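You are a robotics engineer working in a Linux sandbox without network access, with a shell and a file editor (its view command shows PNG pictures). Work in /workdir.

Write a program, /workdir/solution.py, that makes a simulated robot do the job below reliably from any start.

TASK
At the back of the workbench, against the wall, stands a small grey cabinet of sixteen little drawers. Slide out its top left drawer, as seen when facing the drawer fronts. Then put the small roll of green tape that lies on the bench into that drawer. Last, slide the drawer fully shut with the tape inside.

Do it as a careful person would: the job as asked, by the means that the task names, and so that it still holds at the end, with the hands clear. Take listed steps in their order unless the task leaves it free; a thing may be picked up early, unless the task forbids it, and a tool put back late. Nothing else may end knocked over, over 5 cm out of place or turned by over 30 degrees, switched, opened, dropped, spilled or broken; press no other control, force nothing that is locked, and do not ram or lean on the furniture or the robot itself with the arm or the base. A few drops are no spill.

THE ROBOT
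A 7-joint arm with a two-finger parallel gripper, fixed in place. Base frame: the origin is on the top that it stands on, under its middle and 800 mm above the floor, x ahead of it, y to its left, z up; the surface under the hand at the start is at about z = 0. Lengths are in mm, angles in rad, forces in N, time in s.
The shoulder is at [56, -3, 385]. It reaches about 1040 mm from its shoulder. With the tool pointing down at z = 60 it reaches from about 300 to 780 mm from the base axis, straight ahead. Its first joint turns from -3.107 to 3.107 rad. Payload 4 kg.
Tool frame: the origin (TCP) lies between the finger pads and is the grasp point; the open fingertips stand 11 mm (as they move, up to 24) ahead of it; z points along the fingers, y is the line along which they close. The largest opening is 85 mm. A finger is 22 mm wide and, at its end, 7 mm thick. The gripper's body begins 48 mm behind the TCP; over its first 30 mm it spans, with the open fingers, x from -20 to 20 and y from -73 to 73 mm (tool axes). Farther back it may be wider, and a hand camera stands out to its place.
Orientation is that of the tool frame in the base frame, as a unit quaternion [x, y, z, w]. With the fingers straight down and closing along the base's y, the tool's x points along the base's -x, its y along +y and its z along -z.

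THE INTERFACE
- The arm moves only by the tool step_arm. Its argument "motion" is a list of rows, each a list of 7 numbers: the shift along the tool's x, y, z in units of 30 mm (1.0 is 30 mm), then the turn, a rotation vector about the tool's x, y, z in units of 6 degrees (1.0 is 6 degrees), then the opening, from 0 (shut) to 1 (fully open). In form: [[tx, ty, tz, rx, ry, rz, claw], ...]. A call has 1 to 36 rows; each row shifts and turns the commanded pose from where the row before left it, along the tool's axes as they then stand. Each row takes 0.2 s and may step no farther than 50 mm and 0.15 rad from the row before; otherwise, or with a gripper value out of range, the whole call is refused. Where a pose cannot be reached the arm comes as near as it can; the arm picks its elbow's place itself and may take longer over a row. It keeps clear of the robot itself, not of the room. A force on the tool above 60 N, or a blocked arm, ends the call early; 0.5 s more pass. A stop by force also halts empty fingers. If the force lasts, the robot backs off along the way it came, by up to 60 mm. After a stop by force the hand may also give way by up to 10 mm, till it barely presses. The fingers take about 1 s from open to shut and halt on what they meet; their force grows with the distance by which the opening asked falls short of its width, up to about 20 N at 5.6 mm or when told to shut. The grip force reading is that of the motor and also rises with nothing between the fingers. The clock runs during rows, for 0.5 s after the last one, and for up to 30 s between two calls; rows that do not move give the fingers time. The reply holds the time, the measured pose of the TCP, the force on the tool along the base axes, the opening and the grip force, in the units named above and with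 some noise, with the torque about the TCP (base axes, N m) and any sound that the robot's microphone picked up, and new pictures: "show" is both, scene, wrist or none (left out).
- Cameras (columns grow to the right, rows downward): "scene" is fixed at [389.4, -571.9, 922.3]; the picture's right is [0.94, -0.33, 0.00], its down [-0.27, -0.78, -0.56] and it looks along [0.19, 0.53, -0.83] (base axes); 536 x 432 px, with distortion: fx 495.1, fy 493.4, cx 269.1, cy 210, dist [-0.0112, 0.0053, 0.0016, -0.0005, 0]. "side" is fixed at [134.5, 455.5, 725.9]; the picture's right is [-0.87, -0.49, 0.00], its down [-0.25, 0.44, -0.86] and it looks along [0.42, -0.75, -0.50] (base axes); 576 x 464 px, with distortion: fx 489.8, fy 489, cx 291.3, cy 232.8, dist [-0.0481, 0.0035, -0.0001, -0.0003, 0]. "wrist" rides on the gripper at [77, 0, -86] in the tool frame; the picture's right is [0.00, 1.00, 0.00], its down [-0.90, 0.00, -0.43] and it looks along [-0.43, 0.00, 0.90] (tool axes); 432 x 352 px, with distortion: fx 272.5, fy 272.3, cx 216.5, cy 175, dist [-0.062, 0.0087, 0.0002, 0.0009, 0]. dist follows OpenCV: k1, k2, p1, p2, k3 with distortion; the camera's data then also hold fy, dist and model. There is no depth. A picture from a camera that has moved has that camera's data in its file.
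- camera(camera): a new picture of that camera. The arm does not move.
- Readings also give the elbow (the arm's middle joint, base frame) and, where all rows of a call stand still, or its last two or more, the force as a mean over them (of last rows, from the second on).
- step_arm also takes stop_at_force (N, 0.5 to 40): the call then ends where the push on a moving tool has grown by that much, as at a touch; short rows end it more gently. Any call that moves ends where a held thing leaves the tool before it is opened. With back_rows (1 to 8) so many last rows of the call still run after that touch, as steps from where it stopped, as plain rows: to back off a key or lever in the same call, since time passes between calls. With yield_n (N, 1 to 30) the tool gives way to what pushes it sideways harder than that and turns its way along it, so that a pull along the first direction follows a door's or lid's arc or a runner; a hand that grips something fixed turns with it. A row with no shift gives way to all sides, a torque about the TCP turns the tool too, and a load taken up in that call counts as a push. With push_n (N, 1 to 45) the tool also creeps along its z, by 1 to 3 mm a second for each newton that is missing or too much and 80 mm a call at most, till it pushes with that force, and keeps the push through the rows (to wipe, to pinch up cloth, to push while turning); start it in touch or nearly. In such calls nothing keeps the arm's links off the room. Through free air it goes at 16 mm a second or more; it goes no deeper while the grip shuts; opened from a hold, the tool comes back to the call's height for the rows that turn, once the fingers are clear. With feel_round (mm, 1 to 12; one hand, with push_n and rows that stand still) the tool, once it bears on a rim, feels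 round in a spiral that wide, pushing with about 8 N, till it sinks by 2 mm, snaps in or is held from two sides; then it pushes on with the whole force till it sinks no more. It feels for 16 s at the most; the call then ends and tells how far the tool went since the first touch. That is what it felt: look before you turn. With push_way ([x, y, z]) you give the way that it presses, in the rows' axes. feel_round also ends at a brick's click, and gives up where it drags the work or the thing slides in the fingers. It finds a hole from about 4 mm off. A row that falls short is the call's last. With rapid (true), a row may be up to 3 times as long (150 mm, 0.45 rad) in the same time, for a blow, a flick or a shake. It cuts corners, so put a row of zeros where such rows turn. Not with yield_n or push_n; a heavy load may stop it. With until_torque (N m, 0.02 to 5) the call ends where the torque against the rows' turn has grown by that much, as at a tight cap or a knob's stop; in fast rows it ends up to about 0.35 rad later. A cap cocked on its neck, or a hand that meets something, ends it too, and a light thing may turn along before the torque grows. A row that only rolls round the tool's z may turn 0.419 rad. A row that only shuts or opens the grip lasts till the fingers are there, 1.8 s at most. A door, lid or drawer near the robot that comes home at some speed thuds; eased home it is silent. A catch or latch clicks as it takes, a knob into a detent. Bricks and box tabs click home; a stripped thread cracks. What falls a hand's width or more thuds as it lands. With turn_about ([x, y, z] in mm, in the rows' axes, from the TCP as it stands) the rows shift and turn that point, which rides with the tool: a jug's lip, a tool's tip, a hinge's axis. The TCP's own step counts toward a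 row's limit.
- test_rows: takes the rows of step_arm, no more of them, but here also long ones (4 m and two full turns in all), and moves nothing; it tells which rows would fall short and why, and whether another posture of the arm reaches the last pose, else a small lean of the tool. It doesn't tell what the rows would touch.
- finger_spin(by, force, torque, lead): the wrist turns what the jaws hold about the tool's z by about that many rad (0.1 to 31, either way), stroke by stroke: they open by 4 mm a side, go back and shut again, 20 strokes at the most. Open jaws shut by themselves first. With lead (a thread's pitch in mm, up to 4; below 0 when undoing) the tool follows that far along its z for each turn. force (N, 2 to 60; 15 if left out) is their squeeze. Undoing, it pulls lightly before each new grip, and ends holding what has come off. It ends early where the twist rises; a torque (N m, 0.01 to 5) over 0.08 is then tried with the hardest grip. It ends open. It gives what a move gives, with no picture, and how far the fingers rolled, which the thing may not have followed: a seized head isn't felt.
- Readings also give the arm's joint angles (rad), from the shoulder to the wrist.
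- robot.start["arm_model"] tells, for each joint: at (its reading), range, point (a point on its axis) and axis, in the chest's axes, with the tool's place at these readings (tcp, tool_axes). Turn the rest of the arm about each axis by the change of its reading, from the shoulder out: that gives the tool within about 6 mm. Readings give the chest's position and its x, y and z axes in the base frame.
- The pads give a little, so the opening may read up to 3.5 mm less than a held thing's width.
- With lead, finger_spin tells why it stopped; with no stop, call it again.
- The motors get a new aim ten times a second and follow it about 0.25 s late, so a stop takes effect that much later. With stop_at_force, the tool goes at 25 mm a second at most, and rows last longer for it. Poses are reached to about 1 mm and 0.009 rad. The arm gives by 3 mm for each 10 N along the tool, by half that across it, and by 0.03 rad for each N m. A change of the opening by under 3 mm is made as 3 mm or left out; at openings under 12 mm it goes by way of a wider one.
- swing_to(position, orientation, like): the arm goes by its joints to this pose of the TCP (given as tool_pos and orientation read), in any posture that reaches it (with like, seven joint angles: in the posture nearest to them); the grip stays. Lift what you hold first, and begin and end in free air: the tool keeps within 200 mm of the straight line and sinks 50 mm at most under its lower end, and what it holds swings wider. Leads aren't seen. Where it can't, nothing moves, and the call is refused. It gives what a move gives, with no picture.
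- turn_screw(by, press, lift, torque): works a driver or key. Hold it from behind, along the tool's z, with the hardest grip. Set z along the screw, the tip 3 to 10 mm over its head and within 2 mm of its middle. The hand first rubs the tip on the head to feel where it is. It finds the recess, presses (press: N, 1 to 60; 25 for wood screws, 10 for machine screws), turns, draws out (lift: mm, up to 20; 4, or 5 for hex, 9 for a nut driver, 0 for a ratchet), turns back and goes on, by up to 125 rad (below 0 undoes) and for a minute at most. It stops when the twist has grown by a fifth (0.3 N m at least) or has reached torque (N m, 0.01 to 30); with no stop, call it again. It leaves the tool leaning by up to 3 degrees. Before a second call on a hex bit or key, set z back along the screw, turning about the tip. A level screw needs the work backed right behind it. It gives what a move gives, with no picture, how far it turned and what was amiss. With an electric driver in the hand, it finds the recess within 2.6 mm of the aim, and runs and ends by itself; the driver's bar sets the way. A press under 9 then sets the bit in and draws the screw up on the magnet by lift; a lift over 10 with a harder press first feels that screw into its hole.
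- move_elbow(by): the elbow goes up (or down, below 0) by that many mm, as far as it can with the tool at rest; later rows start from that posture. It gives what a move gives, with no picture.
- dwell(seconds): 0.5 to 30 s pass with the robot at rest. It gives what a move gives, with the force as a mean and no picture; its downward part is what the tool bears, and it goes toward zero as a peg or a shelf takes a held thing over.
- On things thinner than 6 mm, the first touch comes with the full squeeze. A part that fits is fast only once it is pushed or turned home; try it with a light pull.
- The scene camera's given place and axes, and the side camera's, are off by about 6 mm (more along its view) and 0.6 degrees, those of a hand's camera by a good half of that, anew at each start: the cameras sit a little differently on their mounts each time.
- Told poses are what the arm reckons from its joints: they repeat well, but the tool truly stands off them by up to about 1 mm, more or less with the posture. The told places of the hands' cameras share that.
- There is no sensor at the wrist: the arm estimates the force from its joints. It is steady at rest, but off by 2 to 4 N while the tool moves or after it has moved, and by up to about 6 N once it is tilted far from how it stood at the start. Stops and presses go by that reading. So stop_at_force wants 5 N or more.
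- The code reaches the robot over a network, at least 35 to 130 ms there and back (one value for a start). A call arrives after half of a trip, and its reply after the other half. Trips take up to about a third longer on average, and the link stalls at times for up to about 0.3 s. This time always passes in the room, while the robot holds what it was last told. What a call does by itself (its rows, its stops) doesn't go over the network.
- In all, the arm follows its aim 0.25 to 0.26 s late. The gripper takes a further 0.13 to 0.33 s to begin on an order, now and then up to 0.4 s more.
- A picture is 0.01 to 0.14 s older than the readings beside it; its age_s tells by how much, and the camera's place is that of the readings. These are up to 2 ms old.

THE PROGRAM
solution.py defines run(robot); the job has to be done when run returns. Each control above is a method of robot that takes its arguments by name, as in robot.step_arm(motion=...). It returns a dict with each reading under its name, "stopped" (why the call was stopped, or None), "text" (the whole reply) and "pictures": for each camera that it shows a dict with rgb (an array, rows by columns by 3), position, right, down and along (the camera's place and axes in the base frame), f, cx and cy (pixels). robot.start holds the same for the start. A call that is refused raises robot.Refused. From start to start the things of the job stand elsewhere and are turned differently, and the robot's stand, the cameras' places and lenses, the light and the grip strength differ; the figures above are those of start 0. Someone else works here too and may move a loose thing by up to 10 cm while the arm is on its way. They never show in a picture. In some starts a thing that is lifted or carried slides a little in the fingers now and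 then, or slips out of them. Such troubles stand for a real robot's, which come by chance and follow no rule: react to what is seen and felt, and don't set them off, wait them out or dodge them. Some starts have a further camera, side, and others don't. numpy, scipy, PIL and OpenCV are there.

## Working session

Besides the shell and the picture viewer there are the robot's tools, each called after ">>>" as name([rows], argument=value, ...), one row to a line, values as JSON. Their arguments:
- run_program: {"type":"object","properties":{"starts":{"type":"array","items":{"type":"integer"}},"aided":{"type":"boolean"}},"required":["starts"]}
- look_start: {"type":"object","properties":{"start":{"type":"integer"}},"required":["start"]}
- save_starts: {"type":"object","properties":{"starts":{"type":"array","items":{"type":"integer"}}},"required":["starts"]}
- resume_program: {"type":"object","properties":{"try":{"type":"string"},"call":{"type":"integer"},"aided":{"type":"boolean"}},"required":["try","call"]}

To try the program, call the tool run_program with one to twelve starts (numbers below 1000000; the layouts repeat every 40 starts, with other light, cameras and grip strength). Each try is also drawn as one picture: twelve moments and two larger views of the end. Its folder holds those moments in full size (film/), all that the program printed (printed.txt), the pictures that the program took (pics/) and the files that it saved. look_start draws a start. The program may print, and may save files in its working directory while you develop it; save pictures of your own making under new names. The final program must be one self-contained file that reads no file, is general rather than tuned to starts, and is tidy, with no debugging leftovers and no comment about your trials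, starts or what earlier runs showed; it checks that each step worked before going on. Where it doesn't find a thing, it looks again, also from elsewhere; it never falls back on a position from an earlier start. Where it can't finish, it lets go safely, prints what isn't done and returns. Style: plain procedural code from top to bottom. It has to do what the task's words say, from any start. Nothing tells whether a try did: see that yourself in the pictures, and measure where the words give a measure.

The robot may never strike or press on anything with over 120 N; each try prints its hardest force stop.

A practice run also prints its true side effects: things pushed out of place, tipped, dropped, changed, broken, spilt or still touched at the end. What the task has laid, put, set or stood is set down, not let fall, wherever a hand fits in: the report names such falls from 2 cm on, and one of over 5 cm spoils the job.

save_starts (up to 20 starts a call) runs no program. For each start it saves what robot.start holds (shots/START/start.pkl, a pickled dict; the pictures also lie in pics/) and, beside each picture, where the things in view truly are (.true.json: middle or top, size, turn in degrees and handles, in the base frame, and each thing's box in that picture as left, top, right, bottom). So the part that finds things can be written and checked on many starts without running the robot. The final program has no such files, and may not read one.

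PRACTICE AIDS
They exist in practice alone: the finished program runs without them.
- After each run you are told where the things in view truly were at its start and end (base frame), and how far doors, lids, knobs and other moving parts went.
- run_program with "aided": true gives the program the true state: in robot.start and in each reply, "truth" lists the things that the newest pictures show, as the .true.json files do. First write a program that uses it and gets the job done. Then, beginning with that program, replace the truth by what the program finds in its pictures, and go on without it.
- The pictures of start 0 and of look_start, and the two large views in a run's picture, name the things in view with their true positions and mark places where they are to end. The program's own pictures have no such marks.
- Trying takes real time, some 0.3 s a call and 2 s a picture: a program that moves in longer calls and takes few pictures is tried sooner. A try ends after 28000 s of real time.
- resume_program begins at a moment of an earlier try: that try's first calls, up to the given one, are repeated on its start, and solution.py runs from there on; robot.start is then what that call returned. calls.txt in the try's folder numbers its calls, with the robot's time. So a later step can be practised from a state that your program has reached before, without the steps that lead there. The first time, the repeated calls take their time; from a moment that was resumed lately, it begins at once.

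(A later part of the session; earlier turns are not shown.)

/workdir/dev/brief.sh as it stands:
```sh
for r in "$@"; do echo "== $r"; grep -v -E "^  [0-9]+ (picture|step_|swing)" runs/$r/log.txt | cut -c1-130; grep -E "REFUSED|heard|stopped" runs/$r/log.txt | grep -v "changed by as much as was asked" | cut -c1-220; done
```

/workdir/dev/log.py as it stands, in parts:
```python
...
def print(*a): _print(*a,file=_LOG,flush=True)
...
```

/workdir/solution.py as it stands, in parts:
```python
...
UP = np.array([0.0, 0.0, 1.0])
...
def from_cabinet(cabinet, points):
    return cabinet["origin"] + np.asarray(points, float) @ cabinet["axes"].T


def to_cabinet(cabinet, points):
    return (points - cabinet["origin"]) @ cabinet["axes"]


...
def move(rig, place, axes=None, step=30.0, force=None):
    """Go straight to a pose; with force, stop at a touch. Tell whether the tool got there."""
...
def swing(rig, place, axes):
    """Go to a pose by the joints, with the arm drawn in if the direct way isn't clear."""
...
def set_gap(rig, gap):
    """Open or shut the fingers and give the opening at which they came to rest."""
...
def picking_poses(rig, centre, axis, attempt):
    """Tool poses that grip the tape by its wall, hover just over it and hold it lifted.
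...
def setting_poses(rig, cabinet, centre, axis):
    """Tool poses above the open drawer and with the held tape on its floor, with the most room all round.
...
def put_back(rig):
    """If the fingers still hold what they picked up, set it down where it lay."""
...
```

View /workdir/runs/008_start6/film.png

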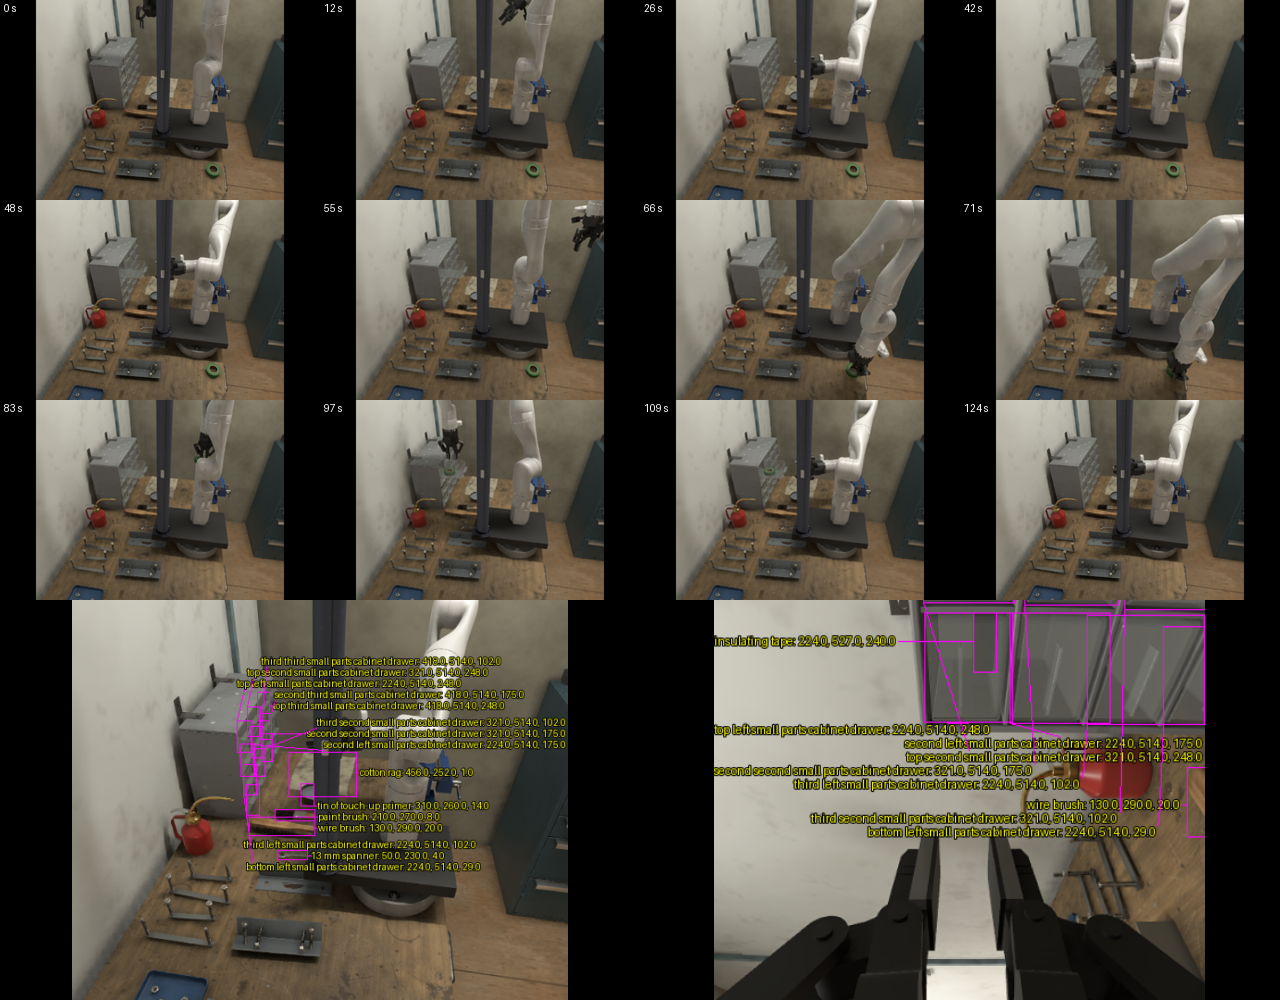

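>>> run_program(starts=[40,42,43,47,50,51,52,55])

```text
start 40: the program ran to its end; ended at 112 s after 48 calls; force stops 0; side effects: none; picture: runs/009_start40/film.png
truly, at the start (base frame, mm): top left small parts cabinet drawer middle [770.0, -43.0, 248.0], slid to 0.0 (shut 0.0, open 125.0); insulating tape middle [378.0, -253.0, 10.0], turned 126.0 degrees; top left small parts cabinet drawer inside top [771.0, -42.0, 231.0], turned -45.0 degrees
truly, at the end (base frame, mm): top left small parts cabinet drawer middle [770.0, -43.0, 248.0], slid to -0.0 (shut 0.0, open 125.0); insulating tape middle [776.0, -34.0, 240.0], turned 29.0 degrees; top left small parts cabinet drawer inside top [771.0, -42.0, 231.0], turned -45.0 degrees; paint brush middle [587.0, -205.0, 8.0], turned 47.0 degrees; wire brush middle [544.0, -134.0, 20.0], turned 42.0 degrees; tin of touch-up primer middle [650.0, -283.0, 14.0], turned 45.0 degrees; second left small parts cabinet drawer middle [770.0, -43.0, 175.0], slid to 0.0 (shut 0.0, open 125.0); top second small parts cabinet drawer middle [838.0, -112.0, 248.0], slid to 0.0 (shut 0.0, open 125.0); second second small parts cabinet drawer middle [838.0, -112.0, 175.0], slid to 0.0 (shut 0.0, open 125.0); third left small parts cabinet drawer middle [770.0, -43.0, 102.0], slid to 0.0 (shut 0.0, open 125.0); 13 mm spanner middle [445.0, -120.0, 4.0], turned 49.0 degrees; third second small parts cabinet drawer middle [838.0, -112.0, 102.0], slid to 0.0 (shut 0.0, open 125.0); top third small parts cabinet drawer middle [907.0, -180.0, 248.0], slid to 0.0 (shut 0.0, open 125.0); second third small parts cabinet drawer middle [907.0, -180.0, 175.0], slid to 0.0 (shut 0.0, open 125.0); cotton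 rag middle [748.0, -392.0, 1.0], its own corners [[757.0, -551.0, 1.0], [902.0, -415.0, 1.0], [739.0, -242.0, 1.0], [595.0, -376.0, 2.0]], 100% lying open; bottom left small parts cabinet drawer middle [770.0, -43.0, 29.0], slid to 0.0 (shut 0.0, open 125.0)
truly, parts that move: top left small parts cabinet drawer slides from 0 (shut) to 125 (open) mm: 0 at the start, 0 to 124.8 on the way, -0 at the end; top second small parts cabinet drawer slides from 0 (shut) to 125 (open) mm: 0 at the start, 0 to 0 on the way, 0 at the end; second left small parts cabinet drawer slides from 0 (shut) to 125 (open) mm: 0 at the start, 0 to 0 on the way, 0 at the end; second second small parts cabinet drawer slides from 0 (shut) to 125 (open) mm: 0 at the start, 0 to 0 on the way, 0 at the end; top third small parts cabinet drawer slides from 0 (shut) to 125 (open) mm: 0 at the start, 0 to 0 on the way, 0 at the end; second third small parts cabinet drawer slides from 0 (shut) to 125 (open) mm: 0 at the start, 0 to 0 on the way, 0 at the end; third left small parts cabinet drawer slides from 0 (shut) to 125 (open) mm: 0 at the start, 0 to 0 on the way, 0 at the end; third second small parts cabinet drawer slides from 0 (shut) to 125 (open) mm: 0 at the start, 0 to 0 on the way, 0 at the end
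Done: the tape lies in the top left drawer, and the drawer is shut.

start 42: the program ran to its end; ended at 110 s after 52 calls; force stops 0; side effects: none; picture: runs/009_start42/film.png
truly, at the start (base frame, mm): top left small parts cabinet drawer middle [805.0, -78.0, 248.0], slid to 0.0 (shut 0.0, open 125.0); insulating tape middle [250.0, -294.0, 10.0], turned 34.0 degrees; top left small parts cabinet drawer inside top [806.0, -77.0, 231.0], turned -45.0 degrees
truly, at the end (base frame, mm): top left small parts cabinet drawer middle [805.0, -78.0, 248.0], slid to -0.0 (shut 0.0, open 125.0); insulating tape middle [812.0, -69.0, 240.0], turned -48.0 degrees; top left small parts cabinet drawer inside top [806.0, -77.0, 231.0], turned -45.0 degrees; paint brush middle [622.0, -241.0, 8.0], turned 47.0 degrees; wire brush middle [580.0, -170.0, 20.0], turned 42.0 degrees; tin of touch-up primer middle [686.0, -318.0, 14.0], turned 45.0 degrees; second left small parts cabinet drawer middle [805.0, -78.0, 175.0], slid to 0.0 (shut 0.0, open 125.0); top second small parts cabinet drawer middle [874.0, -147.0, 248.0], slid to 0.0 (shut 0.0, open 125.0); second second small parts cabinet drawer middle [874.0, -147.0, 175.0], slid to 0.0 (shut 0.0, open 125.0); 13 mm spanner middle [481.0, -155.0, 4.0], turned 49.0 degrees; third left small parts cabinet drawer middle [805.0, -78.0, 102.0], slid to 0.0 (shut 0.0, open 125.0); third second small parts cabinet drawer middle [874.0, -147.0, 102.0], slid to 0.0 (shut 0.0, open 125.0); top third small parts cabinet drawer middle [942.0, -216.0, 248.0], slid to 0.0 (shut 0.0, open 125.0); second third small parts cabinet drawer middle [942.0, -216.0, 175.0], slid to 0.0 (shut 0.0, open 125.0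); cotton rag middle [783.0, -427.0, 1.0], its own corners [[793.0, -586.0, 1.0], [938.0, -450.0, 1.0], [774.0, -277.0, 1.0], [630.0, -411.0, 2.0]], 100% lying open; bottom left small parts cabinet drawer middle [805.0, -78.0, 29.0], slid to 0.0 (shut 0.0, open 125.0)
truly, parts that move: top left small parts cabinet drawer slides from 0 (shut) to 125 (open) mm: 0 at the start, 0 to 124.8 on the way, -0 at the end; top second small parts cabinet drawer slides from 0 (shut) to 125 (open) mm: 0 at the start, 0 to 0 on the way, 0 at the end; second left small parts cabinet drawer slides from 0 (shut) to 125 (open) mm: 0 at the start, 0 to 0 on the way, 0 at the end; second second small parts cabinet drawer slides from 0 (shut) to 125 (open) mm: 0 at the start, 0 to 0 on the way, 0 at the end; top third small parts cabinet drawer slides from 0 (shut) to 125 (open) mm: 0 at the start, 0 to 0 on the way, 0 at the end; third left small parts cabinet drawer slides from 0 (shut) to 125 (open) mm: 0 at the start, 0 to 0 on the way, 0 at the end; second third small parts cabinet drawer slides from 0 (shut) to 125 (open) mm: 0 at the start, 0 to 0 on the way, 0 at the end; third second small parts cabinet drawer slides from 0 (shut) to 125 (open) mm: 0 at the start, 0 to 0 on the way, 0 at the end
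Done: the tape lies in the top left drawer, and the drawer is shut.

start 43: the program ran to its end; ended at 108 s after 47 calls; force stops 0; side effects: none; picture: runs/009_start43/film.png
truly, at the start (base frame, mm): top left small parts cabinet drawer middle [734.0, -8.0, 248.0], slid to 0.0 (shut 0.0, open 125.0); insulating tape middle [163.0, -259.0, 10.0], turned 172.0 degrees; top left small parts cabinet drawer inside top [735.0, -7.0, 231.0], turned -45.0 degrees; top second small parts cabinet drawer middle [803.0, -76.0, 248.0], slid to 0.0 (shut 0.0, open 125.0); second left small parts cabinet drawer middle [734.0, -8.0, 175.0], slid to 0.0 (shut 0.0, open 125.0); wire brush middle [509.0, -99.0, 20.0], turned 42.0 degrees
truly, at the end (base frame, mm): top left small parts cabinet drawer middle [734.0, -8.0, 248.0], slid to -0.0 (shut 0.0, open 125.0); insulating tape middle [744.0, 4.0, 240.0], turned 104.0 degrees; top left small parts cabinet drawer inside top [735.0, -7.0, 231.0], turned -45.0 degrees; paint brush middle [552.0, -170.0, 8.0], turned 47.0 degrees; wire brush middle [509.0, -99.0, 20.0], turned 42.0 degrees; tin of touch-up primer middle [615.0, -248.0, 14.0], turned 45.0 degrees; second left small parts cabinet drawer middle [734.0, -8.0, 175.0], slid to 0.0 (shut 0.0, open 125.0); top second small parts cabinet drawer middle [803.0, -76.0, 248.0], slid to 0.0 (shut 0.0, open 125.0); second second small parts cabinet drawer middle [803.0, -76.0, 175.0], slid to 0.0 (shut 0.0, open 125.0); 13 mm spanner middle [410.0, -85.0, 4.0], turned 49.0 degrees; third left small parts cabinet drawer middle [734.0, -8.0, 102.0], slid to 0.0 (shut 0.0, open 125.0); third second small parts cabinet drawer middle [803.0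, -76.0, 102.0], slid to 0.0 (shut 0.0, open 125.0); top third small parts cabinet drawer middle [871.0, -145.0, 248.0], slid to 0.0 (shut 0.0, open 125.0); second third small parts cabinet drawer middle [871.0, -145.0, 175.0], slid to 0.0 (shut 0.0, open 125.0); cotton rag middle [713.0, -357.0, 1.0], its own corners [[722.0, -516.0, 1.0], [867.0, -379.0, 1.0], [703.0, -207.0, 1.0], [560.0, -341.0, 2.0]], 100% lying open; bottom left small parts cabinet drawer middle [734.0, -8.0, 29.0], slid to 0.0 (shut 0.0, open 125.0)
truly, parts that move: top left small parts cabinet drawer slides from 0 (shut) to 125 (open) mm: 0 at the start, 0 to 124.8 on the way, -0 at the end; top second small parts cabinet drawer slides from 0 (shut) to 125 (open) mm: 0 at the start, 0 to 0 on the way, 0 at the end; second left small parts cabinet drawer slides from 0 (shut) to 125 (open) mm: 0 at the start, 0 to 0 on the way, 0 at the end; second second small parts cabinet drawer slides from 0 (shut) to 125 (open) mm: 0 at the start, 0 to 0 on the way, 0 at the end; top third small parts cabinet drawer slides from 0 (shut) to 125 (open) mm: 0 at the start, 0 to 0 on the way, 0 at the end; second third small parts cabinet drawer slides from 0 (shut) to 125 (open) mm: 0 at the start, 0 to 0 on the way, 0 at the end; third left small parts cabinet drawer slides from 0 (shut) to 125 (open) mm: 0 at the start, 0 to 0 on the way, 0 at the end; third second small parts cabinet drawer slides from 0 (shut) to 125 (open) mm: 0 at the start, 0 to 0 on the way, 0 at the end
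Done: the tape lies in the top left drawer, and the drawer is shut.

start 47: the program ran to its end; ended at 116 s after 54 calls; force stops 0; side effects: none; picture: runs/009_start47/film.png
truly, at the start (base frame, mm): top left small parts cabinet drawer middle [734.0, -8.0, 248.0], slid to 0.0 (shut 0.0, open 125.0); insulating tape middle [182.0, -218.0, 10.0], turned 110.0 degrees; vice jaw middle [413.0, -577.0, 70.0], slid to -0.0 (shut 0.0, open 80.0)
truly, at the end (base frame, mm): top left small parts cabinet drawer middle [734.0, -8.0, 248.0], slid to -0.0 (shut 0.0, open 125.0); insulating tape middle [746.0, 5.0, 240.0], turned 37.0 degrees; paint brush middle [552.0, -170.0, 8.0], turned 47.0 degrees; wire brush middle [509.0, -99.0, 20.0], turned 42.0 degrees; tin of touch-up primer middle [615.0, -247.0, 14.0], turned 45.0 degrees; second left small parts cabinet drawer middle [734.0, -8.0, 175.0], slid to 0.0 (shut 0.0, open 125.0); top second small parts cabinet drawer middle [803.0, -76.0, 248.0], slid to 0.0 (shut 0.0, open 125.0); second second small parts cabinet drawer middle [803.0, -76.0, 175.0], slid to 0.0 (shut 0.0, open 125.0); 13 mm spanner middle [410.0, -85.0, 4.0], turned 49.0 degrees; third left small parts cabinet drawer middle [734.0, -8.0, 102.0], slid to 0.0 (shut 0.0, open 125.0); third second small parts cabinet drawer middle [803.0, -76.0, 102.0], slid to 0.0 (shut 0.0, open 125.0); top third small parts cabinet drawer middle [871.0, -145.0, 248.0], slid to 0.0 (shut 0.0, open 125.0); second third small parts cabinet drawer middle [871.0, -145.0, 175.0], slid to 0.0 (shut 0.0, open 125.0); cotton rag middle [713.0, -357.0, 1.0], its own corners [[722.0, -515.0, 1.0], [867.0, -379.0, 1.0], [704.0, -206.0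, 1.0], [560.0, -341.0, 2.0]], 100% lying open; bottom left small parts cabinet drawer middle [734.0, -8.0, 29.0], slid to 0.0 (shut 0.0, open 125.0); scuffed angle middle [349.0, 3.0, 25.0], turned 48.0 degrees
truly, parts that move: top left small parts cabinet drawer slides from 0 (shut) to 125 (open) mm: 0 at the start, 0 to 124.8 on the way, -0 at the end; vice jaw slides from 0 (shut) to 80 (open) mm: -0 at the start, -0 to -0 on the way, -0 at the end; top second small parts cabinet drawer slides from 0 (shut) to 125 (open) mm: 0 at the start, 0 to 0 on the way, 0 at the end; second left small parts cabinet drawer slides from 0 (shut) to 125 (open) mm: 0 at the start, 0 to 0 on the way, 0 at the end; second second small parts cabinet drawer slides from 0 (shut) to 125 (open) mm: 0 at the start, 0 to 0 on the way, 0 at the end; top third small parts cabinet drawer slides from 0 (shut) to 125 (open) mm: 0 at the start, 0 to 0 on the way, 0 at the end; third left small parts cabinet drawer slides from 0 (shut) to 125 (open) mm: 0 at the start, 0 to 0 on the way, 0 at the end; second third small parts cabinet drawer slides from 0 (shut) to 125 (open) mm: 0 at the start, 0 to 0 on the way, 0 at the end
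Done: the tape lies in the top left drawer, and the drawer is shut.

start 50: the program ran to its end; ended at 114 s after 52 calls; force stops 0; side effects: none; picture: runs/009_start50/film.png
truly, at the start (base frame, mm): top left small parts cabinet drawer middle [770.0, -43.0, 248.0], slid to 0.0 (shut 0.0, open 125.0); insulating tape middle [349.0, -253.0, 10.0], turned -133.0 degrees
truly, at the end (base frame, mm): top left small parts cabinet drawer middle [770.0, -43.0, 248.0], slid to -0.0 (shut 0.0, open 125.0); insulating tape middle [778.0, -32.0, 240.0], turned 131.0 degrees; top left small parts cabinet drawer inside top [771.0, -42.0, 231.0], turned -45.0 degrees; paint brush middle [587.0, -205.0, 8.0], turned 47.0 degrees; wire brush middle [544.0, -134.0, 20.0], turned 42.0 degrees; tin of touch-up primer middle [650.0, -283.0, 14.0], turned 45.0 degrees; second left small parts cabinet drawer middle [770.0, -43.0, 175.0], slid to 0.0 (shut 0.0, open 125.0); top second small parts cabinet drawer middle [838.0, -112.0, 248.0], slid to 0.0 (shut 0.0, open 125.0); second second small parts cabinet drawer middle [838.0, -112.0, 175.0], slid to 0.0 (shut 0.0, open 125.0); 13 mm spanner middle [445.0, -120.0, 4.0], turned 49.0 degrees; third left small parts cabinet drawer middle [770.0, -43.0, 102.0], slid to 0.0 (shut 0.0, open 125.0); third second small parts cabinet drawer middle [838.0, -112.0, 102.0], slid to 0.0 (shut 0.0, open 125.0); top third small parts cabinet drawer middle [907.0, -180.0, 248.0], slid to 0.0 (shut 0.0, open 125.0); second third small parts cabinet drawer middle [907.0, -180.0, 175.0], slid to 0.0 (shut 0.0, open 125.0); cotton rag middle [748.0, -392.0, 1.0], its own corners [[757.0, -551.0, 1.0], [902.0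, -415.0, 1.0], [739.0, -242.0, 1.0], [595.0, -376.0, 2.0]], 100% lying open; bottom left small parts cabinet drawer middle [770.0, -43.0, 29.0], slid to 0.0 (shut 0.0, open 125.0)
truly, parts that move: top left small parts cabinet drawer slides from 0 (shut) to 125 (open) mm: 0 at the start, 0 to 124.8 on the way, -0 at the end; top second small parts cabinet drawer slides from 0 (shut) to 125 (open) mm: 0 at the start, 0 to 0 on the way, 0 at the end; second left small parts cabinet drawer slides from 0 (shut) to 125 (open) mm: 0 at the start, 0 to 0 on the way, 0 at the end; second second small parts cabinet drawer slides from 0 (shut) to 125 (open) mm: 0 at the start, 0 to 0 on the way, 0 at the end; top third small parts cabinet drawer slides from 0 (shut) to 125 (open) mm: 0 at the start, 0 to 0 on the way, 0 at the end; third left small parts cabinet drawer slides from 0 (shut) to 125 (open) mm: 0 at the start, 0 to 0 on the way, 0 at the end; second third small parts cabinet drawer slides from 0 (shut) to 125 (open) mm: 0 at the start, 0 to 0 on the way, 0 at the end; third second small parts cabinet drawer slides from 0 (shut) to 125 (open) mm: 0 at the start, 0 to 0 on the way, 0 at the end
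Done: the tape lies in the top left drawer, and the drawer is shut.

start 51: the program ran to its end; ended at 121 s after 49 calls; force stops 0; side effects: none; picture: runs/009_start51/film.png
truly, at the start (base frame, mm): top left small parts cabinet drawer middle [946.0, -220.0, 248.0], slid to 0.0 (shut 0.0, open 125.0); insulating tape middle [286.0, -262.0, 10.0], turned 21.0 degrees; top left small parts cabinet drawer inside top [948.0, -218.0, 231.0], turned -45.0 degrees; short strap of the nutless bracket middle [299.0, 45.0, 26.0], turned 39.0 degrees; long strap of the nutless bracket middle [298.0, 55.0, 32.0], turned 39.0 degrees; nutless bracket middle [302.0, 54.0, 32.0], turned 39.0 degrees; short strap of the three-nut bracket middle [150.0, 190.0, 26.0], turned 53.0 degrees; M8 nut middle [398.0, -150.0, 57.0], turned 49.0 degrees; M8 nut middle [388.0, -117.0, 26.0], turned 49.0 degrees; three-nut bracket middle [151.0, 199.0, 32.0], turned 53.0 degrees; long strap of the three-nut bracket middle [147.0, 200.0, 32.0], turned 53.0 degrees; M8 nut middle [157.0, 245.0, 26.0], turned 53.0 degrees; long strap of the bolted bracket middle [438.0, -89.0, 32.0], turned 49.0 degrees; short strap of the bolted bracket middle [440.0, -99.0, 26.0], turned 49.0 degrees; bolted bracket middle [442.0, -90.0, 32.0], turned 49.0 degrees
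truly, at the end (base frame, mm): top left small parts cabinet drawer middle [946.0, -220.0, 248.0], slid to -0.0 (shut 0.0, open 125.0); insulating tape middle [957.0, -212.0, 240.0], turned -65.0 degrees; top left small parts cabinet drawer inside top [948.0, -218.0, 231.0], turned -45.0 degrees; paint brush middle [764.0, -382.0, 8.0], turned 47.0 degrees; wire brush middle [721.0, -311.0, 20.0], turned 42.0 degrees; tin of touch-up primer middle [827.0, -460.0, 14.0], turned 45.0 degrees; second left small parts cabinet drawer middle [946.0, -220.0, 175.0], slid to 0.0 (shut 0.0, open 125.0); top second small parts cabinet drawer middle [1015.0, -288.0, 248.0], slid to 0.0 (shut 0.0, open 125.0); second second small parts cabinet drawer middle [1015.0, -288.0, 175.0], slid to 0.0 (shut 0.0, open 125.0); 13 mm spanner middle [622.0, -297.0, 4.0], turned 49.0 degrees; third left small parts cabinet drawer middle [946.0, -220.0, 102.0], slid to 0.0 (shut 0.0, open 125.0); third second small parts cabinet drawer middle [1015.0, -288.0, 102.0], slid to 0.0 (shut 0.0, open 125.0); top third small parts cabinet drawer middle [1084.0, -357.0, 248.0], slid to 0.0 (shut 0.0, open 125.0); second third small parts cabinet drawer middle [1084.0, -357.0, 175.0], slid to 0.0 (shut 0.0, open 125.0); cotton rag middle [925.0, -569.0, 1.0], its own corners [[934.0, -728.0, 1.0], [1079.0, -591.0, 1.0], [916.0, -419.0, 1.0], [772.0, -553.0, 2.0]], 100% lying open; bottom left small parts cabinet drawer middle [946.0, -220.0, 29.0], slid to 0.0 (shut 0.0, open 125.0)
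truly, parts that move: top left small parts cabinet drawer slides from 0 (shut) to 125 (open) mm: 0 at the start, 0 to 124.8 on the way, -0 at the end; second left small parts cabinet drawer slides from 0 (shut) to 125 (open) mm: 0 at the start, 0 to 0 on the way, 0 at the end; top second small parts cabinet drawer slides from 0 (shut) to 125 (open) mm: 0 at the start, 0 to 0 on the way, 0 at the end; second second small parts cabinet drawer slides from 0 (shut) to 125 (open) mm: 0 at the start, 0 to 0 on the way, 0 at the end; third left small parts cabinet drawer slides from 0 (shut) to 125 (open) mm: 0 at the start, 0 to 0 on the way, 0 at the end; top third small parts cabinet drawer slides from 0 (shut) to 125 (open) mm: 0 at the start, 0 to 0 on the way, 0 at the end; third second small parts cabinet drawer slides from 0 (shut) to 125 (open) mm: 0 at the start, 0 to 0 on the way, 0 at the end; second third small parts cabinet drawer slides from 0 (shut) to 125 (open) mm: 0 at the start, 0 to 0 on the way, 0 at the end
Done: the tape lies in the top left drawer, and the drawer is shut.

start 52: the program ran to its end; ended at 109 s after 47 calls; force stops 0; side effects: none; picture: runs/009_start52/film.png
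truly, at the start (base frame, mm): top left small parts cabinet drawer middle [770.0, -43.0, 248.0], slid to 0.0 (shut 0.0, open 125.0); insulating tape middle [192.0, -315.0, 10.0], turned -85.0 degrees; top left small parts cabinet drawer inside top [771.0, -42.0, 231.0], turned -45.0 degrees; vice jaw middle [449.0, -612.0, 70.0], slid to -0.0 (shut 0.0, open 80.0)
truly, at the end (base frame, mm): top left small parts cabinet drawer middle [770.0, -43.0, 248.0], slid to -0.0 (shut 0.0, open 125.0); insulating tape middle [774.0, -36.0, 240.0], turned -152.0 degrees; top left small parts cabinet drawer inside top [771.0, -42.0, 231.0], turned -45.0 degrees; paint brush middle [587.0, -205.0, 8.0], turned 47.0 degrees; wire brush middle [544.0, -134.0, 20.0], turned 42.0 degrees; tin of touch-up primer middle [650.0, -283.0, 14.0], turned 45.0 degrees; second left small parts cabinet drawer middle [770.0, -43.0, 175.0], slid to 0.0 (shut 0.0, open 125.0); top second small parts cabinet drawer middle [838.0, -112.0, 248.0], slid to 0.0 (shut 0.0, open 125.0); second second small parts cabinet drawer middle [838.0, -112.0, 175.0], slid to 0.0 (shut 0.0, open 125.0); 13 mm spanner middle [445.0, -120.0, 4.0], turned 49.0 degrees; third left small parts cabinet drawer middle [770.0, -43.0, 102.0], slid to 0.0 (shut 0.0, open 125.0); third second small parts cabinet drawer middle [838.0, -112.0, 102.0], slid to 0.0 (shut 0.0, open 125.0); top third small parts cabinet drawer middle [907.0, -180.0, 248.0], slid to 0.0 (shut 0.0, open 125.0); second third small parts cabinet drawer middle [907.0, -180.0, 175.0], slid to 0.0 (shut 0.0, open 125.0); cotton rag middle [748.0, -392.0, 1.0], its own corners [[757.0, -551.0, 1.0], [902.0, -415.0, 1.0], [739.0, -242.0, 1.0], [595.0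, -376.0, 2.0]], 100% lying open; bottom left small parts cabinet drawer middle [770.0, -43.0, 29.0], slid to 0.0 (shut 0.0, open 125.0)
truly, parts that move: top left small parts cabinet drawer slides from 0 (shut) to 125 (open) mm: 0 at the start, 0 to 124.8 on the way, -0 at the end; vice jaw slides from 0 (shut) to 80 (open) mm: -0 at the start, -0 to -0 on the way, -0 at the end; top second small parts cabinet drawer slides from 0 (shut) to 125 (open) mm: 0 at the start, 0 to 0 on the way, 0 at the end; second left small parts cabinet drawer slides from 0 (shut) to 125 (open) mm: 0 at the start, 0 to 0 on the way, 0 at the end; second second small parts cabinet drawer slides from 0 (shut) to 125 (open) mm: 0 at the start, 0 to 0 on the way, 0 at the end; top third small parts cabinet drawer slides from 0 (shut) to 125 (open) mm: 0 at the start, 0 to 0 on the way, 0 at the end; third left small parts cabinet drawer slides from 0 (shut) to 125 (open) mm: 0 at the start, 0 to 0 on the way, 0 at the end; second third small parts cabinet drawer slides from 0 (shut) to 125 (open) mm: 0 at the start, 0 to 0 on the way, 0 at the end
Done: the tape lies in the top left drawer, and the drawer is shut.

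start 55: the program ran to its end; ended at 118 s after 49 calls; force stops 0; side effects: none; picture: runs/009_start55/film.png
truly, at the start (base frame, mm): top left small parts cabinet drawer middle [514.0, -725.0, 248.0], slid to 0.0 (shut 0.0, open 125.0); insulating tape middle [-7.0, -429.0, 10.0], turned -6.0 degrees; top left small parts cabinet drawer inside top [515.0, -725.0, 231.0], turned -90.0 degrees; M8 nut middle [176.0, -287.0, 57.0], turned 4.0 degrees; scuffed angle middle [249.0, -445.0, 25.0], turned 3.0 degrees; M8 nut middle [192.0, -257.0, 26.0], turned 4.0 degrees; 13 mm spanner middle [230.0, -550.0, 4.0], turned 4.0 degrees; short strap of the bolted bracket middle [241.0, -281.0, 26.0], turned 4.0 degrees; bolted bracket middle [249.0, -276.0, 32.0], turned 4.0 degrees
truly, at the end (base frame, mm): top left small parts cabinet drawer middle [514.0, -725.0, 248.0], slid to -0.0 (shut 0.0, open 125.0); insulating tape middle [520.0, -722.0, 240.0], turned -91.0 degrees; top left small parts cabinet drawer inside top [515.0, -725.0, 231.0], turned -90.0 degrees; paint brush middle [270.0, -710.0, 8.0], turned 2.0 degrees; wire brush middle [290.0, -630.0, 20.0], turned -3.0 degrees; tin of touch-up primer middle [260.0, -810.0, 14.0], turned 0.0 degrees; second left small parts cabinet drawer middle [514.0, -725.0, 175.0], slid to 0.0 (shut 0.0, open 125.0); top second small parts cabinet drawer middle [514.0, -822.0, 248.0], slid to 0.0 (shut 0.0, open 125.0); second second small parts cabinet drawer middle [514.0, -822.0, 175.0], slid to 0.0 (shut 0.0, open 125.0); 13 mm spanner middle [230.0, -550.0, 4.0], turned 4.0 degrees; third left small parts cabinet drawer middle [514.0, -725.0, 102.0], slid to 0.0 (shut 0.0, open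 125.0); third second small parts cabinet drawer middle [514.0, -822.0, 102.0], slid to 0.0 (shut 0.0, open 125.0); top third small parts cabinet drawer middle [514.0, -919.0, 248.0], slid to 0.0 (shut 0.0, open 125.0); second third small parts cabinet drawer middle [514.0, -919.0, 175.0], slid to 0.0 (shut 0.0, open 125.0); cotton rag middle [252.0, -956.0, 1.0], its own corners [[146.0, -1075.0, 1.0], [345.0, -1081.0, 1.0], [352.0, -843.0, 1.0], [155.0, -837.0, 2.0]], 100% lying open; bottom left small parts cabinet drawer middle [514.0, -725.0, 29.0], slid to 0.0 (shut 0.0, open 125.0)
truly, parts that move: top left small parts cabinet drawer slides from 0 (shut) to 125 (open) mm: 0 at the start, 0 to 124.8 on the way, -0 at the end; top second small parts cabinet drawer slides from 0 (shut) to 125 (open) mm: 0 at the start, 0 to 0 on the way, 0 at the end; second left small parts cabinet drawer slides from 0 (shut) to 125 (open) mm: 0 at the start, 0 to 0 on the way, 0 at the end; second second small parts cabinet drawer slides from 0 (shut) to 125 (open) mm: 0 at the start, 0 to 0 on the way, 0 at the end; top third small parts cabinet drawer slides from 0 (shut) to 125 (open) mm: 0 at the start, 0 to 0 on the way, 0 at the end; third left small parts cabinet drawer slides from 0 (shut) to 125 (open) mm: 0 at the start, 0 to 0 on the way, 0 at the end; second third small parts cabinet drawer slides from 0 (shut) to 125 (open) mm: 0 at the start, 0 to 0 on the way, 0 at the end; third second small parts cabinet drawer slides from 0 (shut) to 125 (open) mm: 0 at the start, 0 to 0 on the way, 0 at the end
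Done: the tape lies in the top left drawer, and the drawer is shut.
```

```bash
cd /workdir; cp solution.py dev/good1.py; sh dev/brief.sh 009_start40 009_start42 009_start43 009_start47 009_start50 009_start51 009_start52 009_start55 | grep -v -E "^(overview|Done|close)" | cut -c1-110 | paste -sd' ' | sed 's/== /\n/g; s/  */ /g'
```

```text
009_start40 survey 0.76 [709.43 -94.24 0. ] [-1.49 -2.27 4.19] front felt at 0.62 resting 0.98 [ 376. -252.6 9.5] [0. 0. 1.] resting 0.95 [ 377. -252.5 9.6] [ 0. -0. 1.] held 0.79 [ 0.6 -22.1 19.7] [-0.01 0.03 -1. ] held 0.99 [ 0.2 -22.1 19.9] [ 0.01 0.01 -1. ] down [-0.3 0.2 -0.9] [ 9.33 10.02 0. 0. 0. ] [ -1. -64. 261.] resting 0.95 [ 686.1 -124.3 240.4] [-0. 0. 1.] shut at -0.07 46 step_ 25 t 105.7 [690.6, -120.9, 262.9] F [3.6, 4.2, -6.9] g 20.3 heard: click 
009_start42 survey 0.75 [ 739.59 -124.41 0. ] [-4.51 1.39 1.01] front felt at -0.42 resting 1.0 [ 248.5 -293.2 9.5] [0. 0. 1.] resting 0.98 [ 222.5 -238.6 9.6] [ 0. -0. 1.] resting 0.98 [ 211.9 -216.9 9.5] [ 0. -0. 1.] resting 0.95 [ 211.9 -217.5 9.6] [ 0. -0. 1.] held 0.99 [ 0.7 -22.5 18.6] [ 0. 0. -1.] held 1.0 [ 0.7 -22.4 18.3] [ 0. 0. -1.] down [-0.4 0.1 0.5] [ 8.72 10.16 0. 0. 0. ] [ -1. -64. 259.23] resting 1.0 [ 721.8 -159.1 240.4] [ 0. -0. 1.] shut at 0.14 50 step_ 25 t 104.9 [725.1, -155.7, 262.9] F [1.5, -1.2, 1.1] g 19.5 heard: click 
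009_start43 survey 0.67 [671.42 -63.31 0. ] [-4.95 -2.77 7.56] front felt at 1.26 resting 0.96 [ 162.5 -257.9 9.5] [ 0. -0. 1.] resting 0.89 [ 163.3 -258.5 9.6] [ 0. -0. 1.] held 0.89 [ 0.5 -22.6 19.7] [ 0. 0. -1.] held 0.94 [ 0.6 -22.5 19.3] [ 0. 0. -1.] down [ 0.6 -0.2 0.1] [ 9.03 10.03 0. 0. 0. ] [ 0. -64. 260.25] resting 0.94 [652.2 -89.6 240.5] [ 0. -0. 1.] shut at 0.07 
009_start47 survey 0.69 [667.11 -59. 0. ] [-2.38 0.18 2.34] front felt at 0.04 resting 0.98 [ 181.6 -217.9 9.5] [ 0. -0. 1.] resting 0.91 [ 184.2 -279.7 9.5] [0. 0. 1.] resting 0.97 [ 184.6 -297.9 9.6] [0. 0. 1.] resting 0.97 [ 184.9 -297.7 9.6] [ 0. -0. 1.] held 0.89 [ 0.8 -22.5 18.4] [-0. 0.01 -1. ] held 0.99 [ 1.2 -22.4 18. ] [ 0. 0.01 -1. ] down [ 0.6 -0.2 -0.5] [ 8.73 10.29 0. 0. 0. ] [ -1. -64. 259.29] resting 0.94 [652.5 -89.9 240.4] [0. 0. 1.] shut at -0.0 52 step_ 25 t 110.7 [655.0, -85.6, 263.5] F [0.8, 2.1, -1.6] g 19.6 heard: click 
009_start50 survey 0.68 [705.12 -89.94 0. ] [ 1.74 -2.46 -1.11] front felt at -0.57 resting 1.0 [ 348.3 -253.1 9.5] [0. 0. 1.] resting 0.98 [ 348.8 -252.5 9.6] [ 0. -0. 1.] held 0.75 [ 1. -22.6 18.7] [-0.01 0.03 -1. ] held 1.0 [ 0.9 -22.5 18.6] [ 0. 0.01 -1. ] down [-0.2 -0.1 -0.5] [ 9.02 10.09 0. 0. 0. ] [ -1. -64. 260.21] resting 0.94 [ 686.5 -124.3 240.4] [0. 0. 1.] shut at 0.0 
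009_start51 survey 0.68 [ 881.78 -266.6 0. ] [ 3.4 -0.11 -6.26] front felt at 0.42 resting 0.99 [ 284.1 -260.4 9.5] [0. 0. 1.] resting 0.99 [ 285.3 -260. 9.5] [ 0. -0. 1.] held 0.98 [ -0.1 -22.3 20.9] [-0.01 -0.01 -1. ] held 0.95 [ 0.4 -22.1 20.7] [-0.01 0.01 -1. ] down [ 1.1 -0.2 -1.3] [ 2.93 6.1 28. -20. 0. ] [ -6. -66. 272.03] resting 1.0 [ 865.1 -303.2 240.5] [0. 0. 1.] shut at -0.14 
009_start52 survey 0.78 [701.58 -93.47 0. ] [ 1.02 -1.66 -0.47] front felt at 0.26 resting 0.98 [ 191.3 -313.8 9.5] [ 0. -0. 1.] resting 0.93 [ 191.8 -314.5 9.6] [ 0. -0. 1.] held 0.91 [ -0.3 -22.1 18.7] [ 0.01 0.01 -1. ] held 0.99 [ 0.2 -22.1 17.8] [ 0. 0.01 -1. ] down [-0.4 0.3 -0.6] [ 8.81 10.07 0. 0. 0. ] [ 0. -64. 259.55] resting 0.92 [ 686.2 -123.9 240.5] [ 0. -0. 1.] shut at -0.14 45 step_ 25 t 103.4 [690.5, -120.7, 263.4] F [0.9, -1.8, 2.4] g 20.5 heard: click 
009_start55 survey 0.58 [ 435. -708.44 0. ] [2.99 1.99 0.93] front felt at 0.1 resting 1.0 [ -7.7 -427. 9.5] [ 0. -0. 1.] resting 0.88 [ -6.9 -427.7 9.6] [ 0. -0. 1.] held 0.93 [ 0.2 -22.4 18.2] [-0. 0.01 -1. ] held 0.8 [ 0.6 -22.4 17.7] [-0.02 0.01 -1. ] down [-0.1 -0.2 -0.6] [ 6.47 8.99 16. -20. 0. ] [ -5. -66. 265.75] resting 1.0 [ 393.4 -721.2 240.5] [-0. -0. 1.] shut at 0.01 47 step_ 25 t 111.7 [404.7, -717.2, 263.2] F [1.0, -0.3, 0.8] g 20.0 heard: click
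```

```bash
cd /workdir && cat > dev/faults.py <<'E'

_set=set_tape_down; _plan=[]
def _truth(rig):
    for cam in ('scene','side'):
        r=rig['robot'].r.camera(camera=cam)
        for t in r.get('truth',[]):
            if 'tape' in t['name']: return print('TRUE tape',t['centre'],t.get('tilt'),'cab',to_cabinet(rig['cabinet'],np.array(t['centre'])).round())
def set_tape_down(rig,held):
    c=rig['cabinet']
    if 'plan' not in rig:
        rig['plan']=list(PLANS[int(round(np.degrees(c['yaw'])/45))*45])
    if not rig['plan']: return _set(rig,held)
    f=rig['plan'].pop(0); print('FAULT',f)
    if 'blind' in f: rig['cameras']=['wrist']
    if f[0]=='put':
        p=np.array([*f[1],9.5]); p=from_cabinet(c,p) if 'cab' in f else p
        rig['picked_at']=picking_poses(rig,p,UP,0); put_back(rig)
    else:
        high,low=setting_poses(rig,c,*held)
        swing(rig,high[0]-150*c['inward'],high[1])
        move(rig,from_cabinet(c,[*f[1],330])-high[1]@held[0]); set_gap(rig,30); rig['robot'].dwell(seconds=3); set_gap(rig,0)
        move(rig,high[0]-150*c['inward'])
    _truth(rig)
    return False
E
cat > dev/plans.py <<'E'
PLANS={0:[('put',(62,-197)),('put',(40,-175)),('drop',(0,-215)),('drop',(-70,-200))],
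 90:[('put',(-163,19)),('put',(-150,60)),('drop',(30,-190),'blind')],
 45:[('drop',(0,-150)),('drop',(-100,-220)),('drop',(-255,-200),'blind'),('drop',(60,-190))]}
E
cat src/*.py dev/plans.py dev/faults.py dev/log.py > solution.py
```

```text
(no output)
```

>>> run_program(starts=[54,46,41], aided=true)

```text
start 54: the program ran to its end; ended at 243 s after 128 calls; force stops 0; side effects: insulating tape was dropped, not set down; picture: runs/010_start54/film.png
truly, at the start (base frame, mm): top left small parts cabinet drawer middle [514.0, -525.0, 248.0], slid to 0.0 (shut 0.0, open 125.0); insulating tape middle [64.0, -261.0, 10.0], turned 121.0 degrees; top left small parts cabinet drawer inside top [515.0, -525.0, 231.0], turned -90.0 degrees; M8 nut middle [396.0, -165.0, 59.0], turned -4.0 degrees; M8 nut middle [414.0, -115.0, 59.0], turned 5.0 degrees; M8 nut middle [540.0, -175.0, 59.0], turned -4.0 degrees; M8 nut middle [510.0, -107.0, 59.0], turned 5.0 degrees; second left small parts cabinet drawer middle [514.0, -525.0, 175.0], slid to 0.0 (shut 0.0, open 125.0); M8 nut middle [319.0, -77.0, 57.0], turned 4.0 degrees; bare short strap middle [462.0, -230.0, 32.0], turned 3.0 degrees; empty oil can middle [510.0, -340.0, 93.0], turned 0.0 degrees; two-nut long strap middle [468.0, -170.0, 32.0], turned -4.0 degrees; two-nut short strap middle [462.0, -111.0, 32.0], turned 5.0 degrees; scuffed angle middle [249.0, -245.0, 25.0], turned 3.0 degrees; top second small parts cabinet drawer middle [514.0, -622.0, 248.0], slid to 0.0 (shut 0.0, open 125.0); short strap of the bolted bracket middle [241.0, -81.0, 26.0], turned 4.0 degrees
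truly, at the end (base frame, mm): top left small parts cabinet drawer middle [514.0, -525.0, 248.0], slid to -0.0 (shut 0.0, open 125.0); insulating tape middle [526.0, -523.0, 240.0], turned -28.0 degrees; top left small parts cabinet drawer inside top [515.0, -525.0, 231.0], turned -90.0 degrees; paint brush middle [270.0, -517.0, 8.0], turned 3.0 degrees; wire brush middle [286.0, -437.0, 20.0], turned -8.0 degrees; tin of touch-up primer middle [260.0, -610.0, 14.0], turned 0.0 degrees; second left small parts cabinet drawer middle [514.0, -525.0, 175.0], slid to 0.0 (shut 0.0, open 125.0); top second small parts cabinet drawer middle [514.0, -622.0, 248.0], slid to 0.0 (shut 0.0, open 125.0); second second small parts cabinet drawer middle [514.0, -622.0, 175.0], slid to 0.0 (shut 0.0, open 125.0); 13 mm spanner middle [230.0, -350.0, 4.0], turned 4.0 degrees; third left small parts cabinet drawer middle [514.0, -525.0, 102.0], slid to 0.0 (shut 0.0, open 125.0); third second small parts cabinet drawer middle [514.0, -622.0, 102.0], slid to 0.0 (shut 0.0, open 125.0); top third small parts cabinet drawer middle [514.0, -719.0, 248.0], slid to 0.0 (shut 0.0, open 125.0); second third small parts cabinet drawer middle [514.0, -719.0, 175.0], slid to 0.0 (shut 0.0, open 125.0); cotton rag middle [252.0, -756.0, 1.0], its own corners [[146.0, -875.0, 1.0], [345.0, -881.0, 1.0], [352.0, -643.0, 1.0], [155.0, -637.0, 2.0]], 100% lying open; bottom left small parts cabinet drawer middle [514.0, -525.0, 29.0], slid to 0.0 (shut 0.0, open 125.0)
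truly, parts that move: top left small parts cabinet drawer slides from 0 (shut) to 125 (open) mm: 0 at the start, 0 to 124.8 on the way, -0 at the end; second left small parts cabinet drawer slides from 0 (shut) to 125 (open) mm: 0 at the start, 0 to 0 on the way, 0 at the end; top second small parts cabinet drawer slides from 0 (shut) to 125 (open) mm: 0 at the start, 0 to 0 on the way, 0 at the end; second second small parts cabinet drawer slides from 0 (shut) to 125 (open) mm: 0 at the start, 0 to 0 on the way, 0 at the end; top third small parts cabinet drawer slides from 0 (shut) to 125 (open) mm: 0 at the start, 0 to 0 on the way, 0 at the end; third left small parts cabinet drawer slides from 0 (shut) to 125 (open) mm: 0 at the start, 0 to 0 on the way, 0 at the end; second third small parts cabinet drawer slides from 0 (shut) to 125 (open) mm: 0 at the start, 0 to 0 on the way, 0 at the end; third second small parts cabinet drawer slides from 0 (shut) to 125 (open) mm: 0 at the start, 0 to 0 on the way, 0 at the end
Done: the tape lies in the top left drawer, and the drawer is shut.

start 46: the program ran to its end; ended at 174 s after 100 calls; force stops 0; side effects: insulating tape was dropped, not set down; picture: runs/010_start46/film.png
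truly, at the start (base frame, mm): top left small parts cabinet drawer middle [224.0, 514.0, 248.0], slid to 0.0 (shut 0.0, open 125.0); insulating tape middle [-169.0, -74.0, 10.0], turned 47.0 degrees; M8 nut middle [-135.0, 396.0, 59.0], turned 86.0 degrees; second left small parts cabinet drawer middle [224.0, 514.0, 175.0], slid to 0.0 (shut 0.0, open 125.0); M8 nut middle [-185.0, 414.0, 59.0], turned 95.0 degrees; M8 nut middle [-125.0, 540.0, 59.0], turned 86.0 degrees; bare short strap middle [-70.0, 462.0, 32.0], turned 93.0 degrees; empty oil can middle [40.0, 510.0, 93.0], turned 90.0 degrees; M8 nut middle [-194.0, 510.0, 59.0], turned 95.0 degrees; top second small parts cabinet drawer middle [321.0, 514.0, 248.0], slid to 0.0 (shut 0.0, open 125.0); two-nut long strap middle [-130.0, 468.0, 32.0], turned 86.0 degrees; scuffed angle middle [-55.0, 249.0, 25.0], turned 93.0 degrees; wire brush middle [130.0, 290.0, 20.0], turned 87.0 degrees; third left small parts cabinet drawer middle [224.0, 514.0, 102.0], slid to 0.0 (shut 0.0, open 125.0); two-nut short strap middle [-189.0, 462.0, 32.0], turned 95.0 degrees; short strap of the bolted bracket middle [-219.0, 241.0, 26.0], turned 94.0 degrees
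truly, at the end (base frame, mm): top left small parts cabinet drawer middle [224.0, 389.0, 248.0], slid to 124.8 (shut 0.0, open 125.0); insulating tape middle [148.0, 77.0, 10.0], turned 164.0 degrees; top left small parts cabinet drawer inside top [224.0, 391.0, 231.0], turned 0.0 degrees; tin of touch-up primer middle [310.0, 260.0, 14.0], turned 90.0 degrees; vice jaw middle [400.0, -115.0, 70.0], slid to -0.0 (shut 0.0, open 80.0); cotton rag middle [456.0, 252.0, 1.0], its own corners [[575.0, 146.0, 1.0], [581.0, 345.0, 1.0], [343.0, 352.0, 1.0], [337.0, 155.0, 2.0]], 100% lying open; paint brush middle [210.0, 270.0, 8.0], turned 92.0 degrees; vice screw bar middle [400.0, -190.0, 46.0], turned to -0.0 degrees (shut 0.0, open 200.0); wire brush middle [130.0, 290.0, 20.0], turned 87.0 degrees; 13 mm spanner middle [50.0, 230.0, 4.0], turned 94.0 degrees; second second small parts cabinet drawer middle [321.0, 514.0, 175.0], slid to 0.0 (shut 0.0, open 125.0); second third small parts cabinet drawer middle [418.0, 514.0, 175.0], slid to 0.0 (shut 0.0, open 125.0); top second small parts cabinet drawer middle [321.0, 514.0, 248.0], slid to 0.0 (shut 0.0, open 125.0); top third small parts cabinet drawer middle [418.0, 514.0, 248.0], slid to 0.0 (shut 0.0, open 125.0); third second small parts cabinet drawer middle [321.0, 514.0, 102.0], slid to 0.0 (shut 0.0, open 125.0); third third small parts cabinet drawer middle [418.0, 514.0, 102.0], slid to 0.0 (shut 0.0, open 125.0)
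truly, parts that move: top left small parts cabinet drawer slides from 0 (shut) to 125 (open) mm: 0 at the start, 0 to 124.8 on the way, 124.8 at the end; second left small parts cabinet drawer slides from 0 (shut) to 125 (open) mm: 0 at the start, 0 to 0 on the way, 0 at the end; top second small parts cabinet drawer slides from 0 (shut) to 125 (open) mm: 0 at the start, 0 to 0 on the way, 0 at the end; third left small parts cabinet drawer slides from 0 (shut) to 125 (open) mm: 0 at the start, 0 to 0 on the way, 0 at the end; top third small parts cabinet drawer slides from 0 (shut) to 125 (open) mm: 0 at the start, 0 to 0 on the way, 0 at the end; second second small parts cabinet drawer slides from 0 (shut) to 125 (open) mm: 0 at the start, 0 to 0 on the way, 0 at the end; second third small parts cabinet drawer slides from 0 (shut) to 125 (open) mm: 0 at the start, 0 to 0 on the way, 0 at the end; top right small parts cabinet drawer slides from 0 (shut) to 125 (open) mm: 0 at the start, 0 to 0 on the way, 0 at the end
Not done: put the tape into it, slide it shut (the tape couldn't be taken up and brought into the drawer).

start 41: the program ran to its end; ended at 106 s after 64 calls; force stops 0; side effects: insulating tape was dropped, not set down; picture: runs/010_start41/film.png
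truly, at the start (base frame, mm): top left small parts cabinet drawer middle [699.0, 28.0, 248.0], slid to 0.0 (shut 0.0, open 125.0); insulating tape middle [233.0, -257.0, 10.0], turned -141.0 degrees; top left small parts cabinet drawer inside top [700.0, 29.0, 231.0], turned -45.0 degrees; vice jaw middle [378.0, -541.0, 70.0], slid to -0.0 (shut 0.0, open 80.0)
truly, at the end (base frame, mm): top left small parts cabinet drawer middle [612.0, -59.0, 248.0], slid to 123.3 (shut 0.0, open 125.0); insulating tape middle [382.0, -389.0, 30.0], turned -115.0 degrees; top left small parts cabinet drawer inside top [613.0, -58.0, 231.0], turned -45.0 degrees; vice jaw middle [378.0, -541.0, 70.0], slid to -0.0 (shut 0.0, open 80.0); vice screw bar middle [325.0, -594.0, 46.0], turned to -0.0 degrees (shut 0.0, open 200.0); tin of touch-up primer middle [580.0, -212.0, 14.0], turned 45.0 degrees; paint brush middle [516.0, -134.0, 8.0], turned 47.0 degrees; cotton rag middle [677.0, -321.0, 1.0], its own corners [[687.0, -480.0, 1.0], [832.0, -344.0, 1.0], [668.0, -171.0, 1.0], [524.0, -305.0, 2.0]], 100% lying open; wire brush middle [474.0, -64.0, 20.0], turned 42.0 degrees; 13 mm spanner middle [375.0, -49.0, 4.0], turned 49.0 degrees; scuffed angle middle [314.0, 38.0, 25.0], turned 48.0 degrees
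truly, parts that move: top left small parts cabinet drawer slides from 0 (shut) to 125 (open) mm: 0 at the start, 0 to 124.8 on the way, 123.3 at the end; vice jaw slides from 0 (shut) to 80 (open) mm: -0 at the start, -0 to -0 on the way, -0 at the end; top second small parts cabinet drawer slides from 0 (shut) to 125 (open) mm: 0 at the start, 0 to 0 on the way, 0 at the end; second left small parts cabinet drawer slides from 0 (shut) to 125 (open) mm: 0 at the start, 0 to 0 on the way, 0 at the end; second second small parts cabinet drawer slides from 0 (shut) to 125 (open) mm: 0 at the start, 0 to 0 on the way, 0 at the end; top third small parts cabinet drawer slides from 0 (shut) to 125 (open) mm: 0 at the start, 0 to 0 on the way, 0 at the end; second third small parts cabinet drawer slides from 0 (shut) to 125 (open) mm: 0 at the start, 0 to 0 on the way, 0 at the end; third left small parts cabinet drawer slides from 0 (shut) to 125 (open) mm: 0 at the start, 0 to 0 on the way, 0 at the end
Not done: put the tape into it, slide it shut (the tape couldn't be taken up and brought into the drawer).
```

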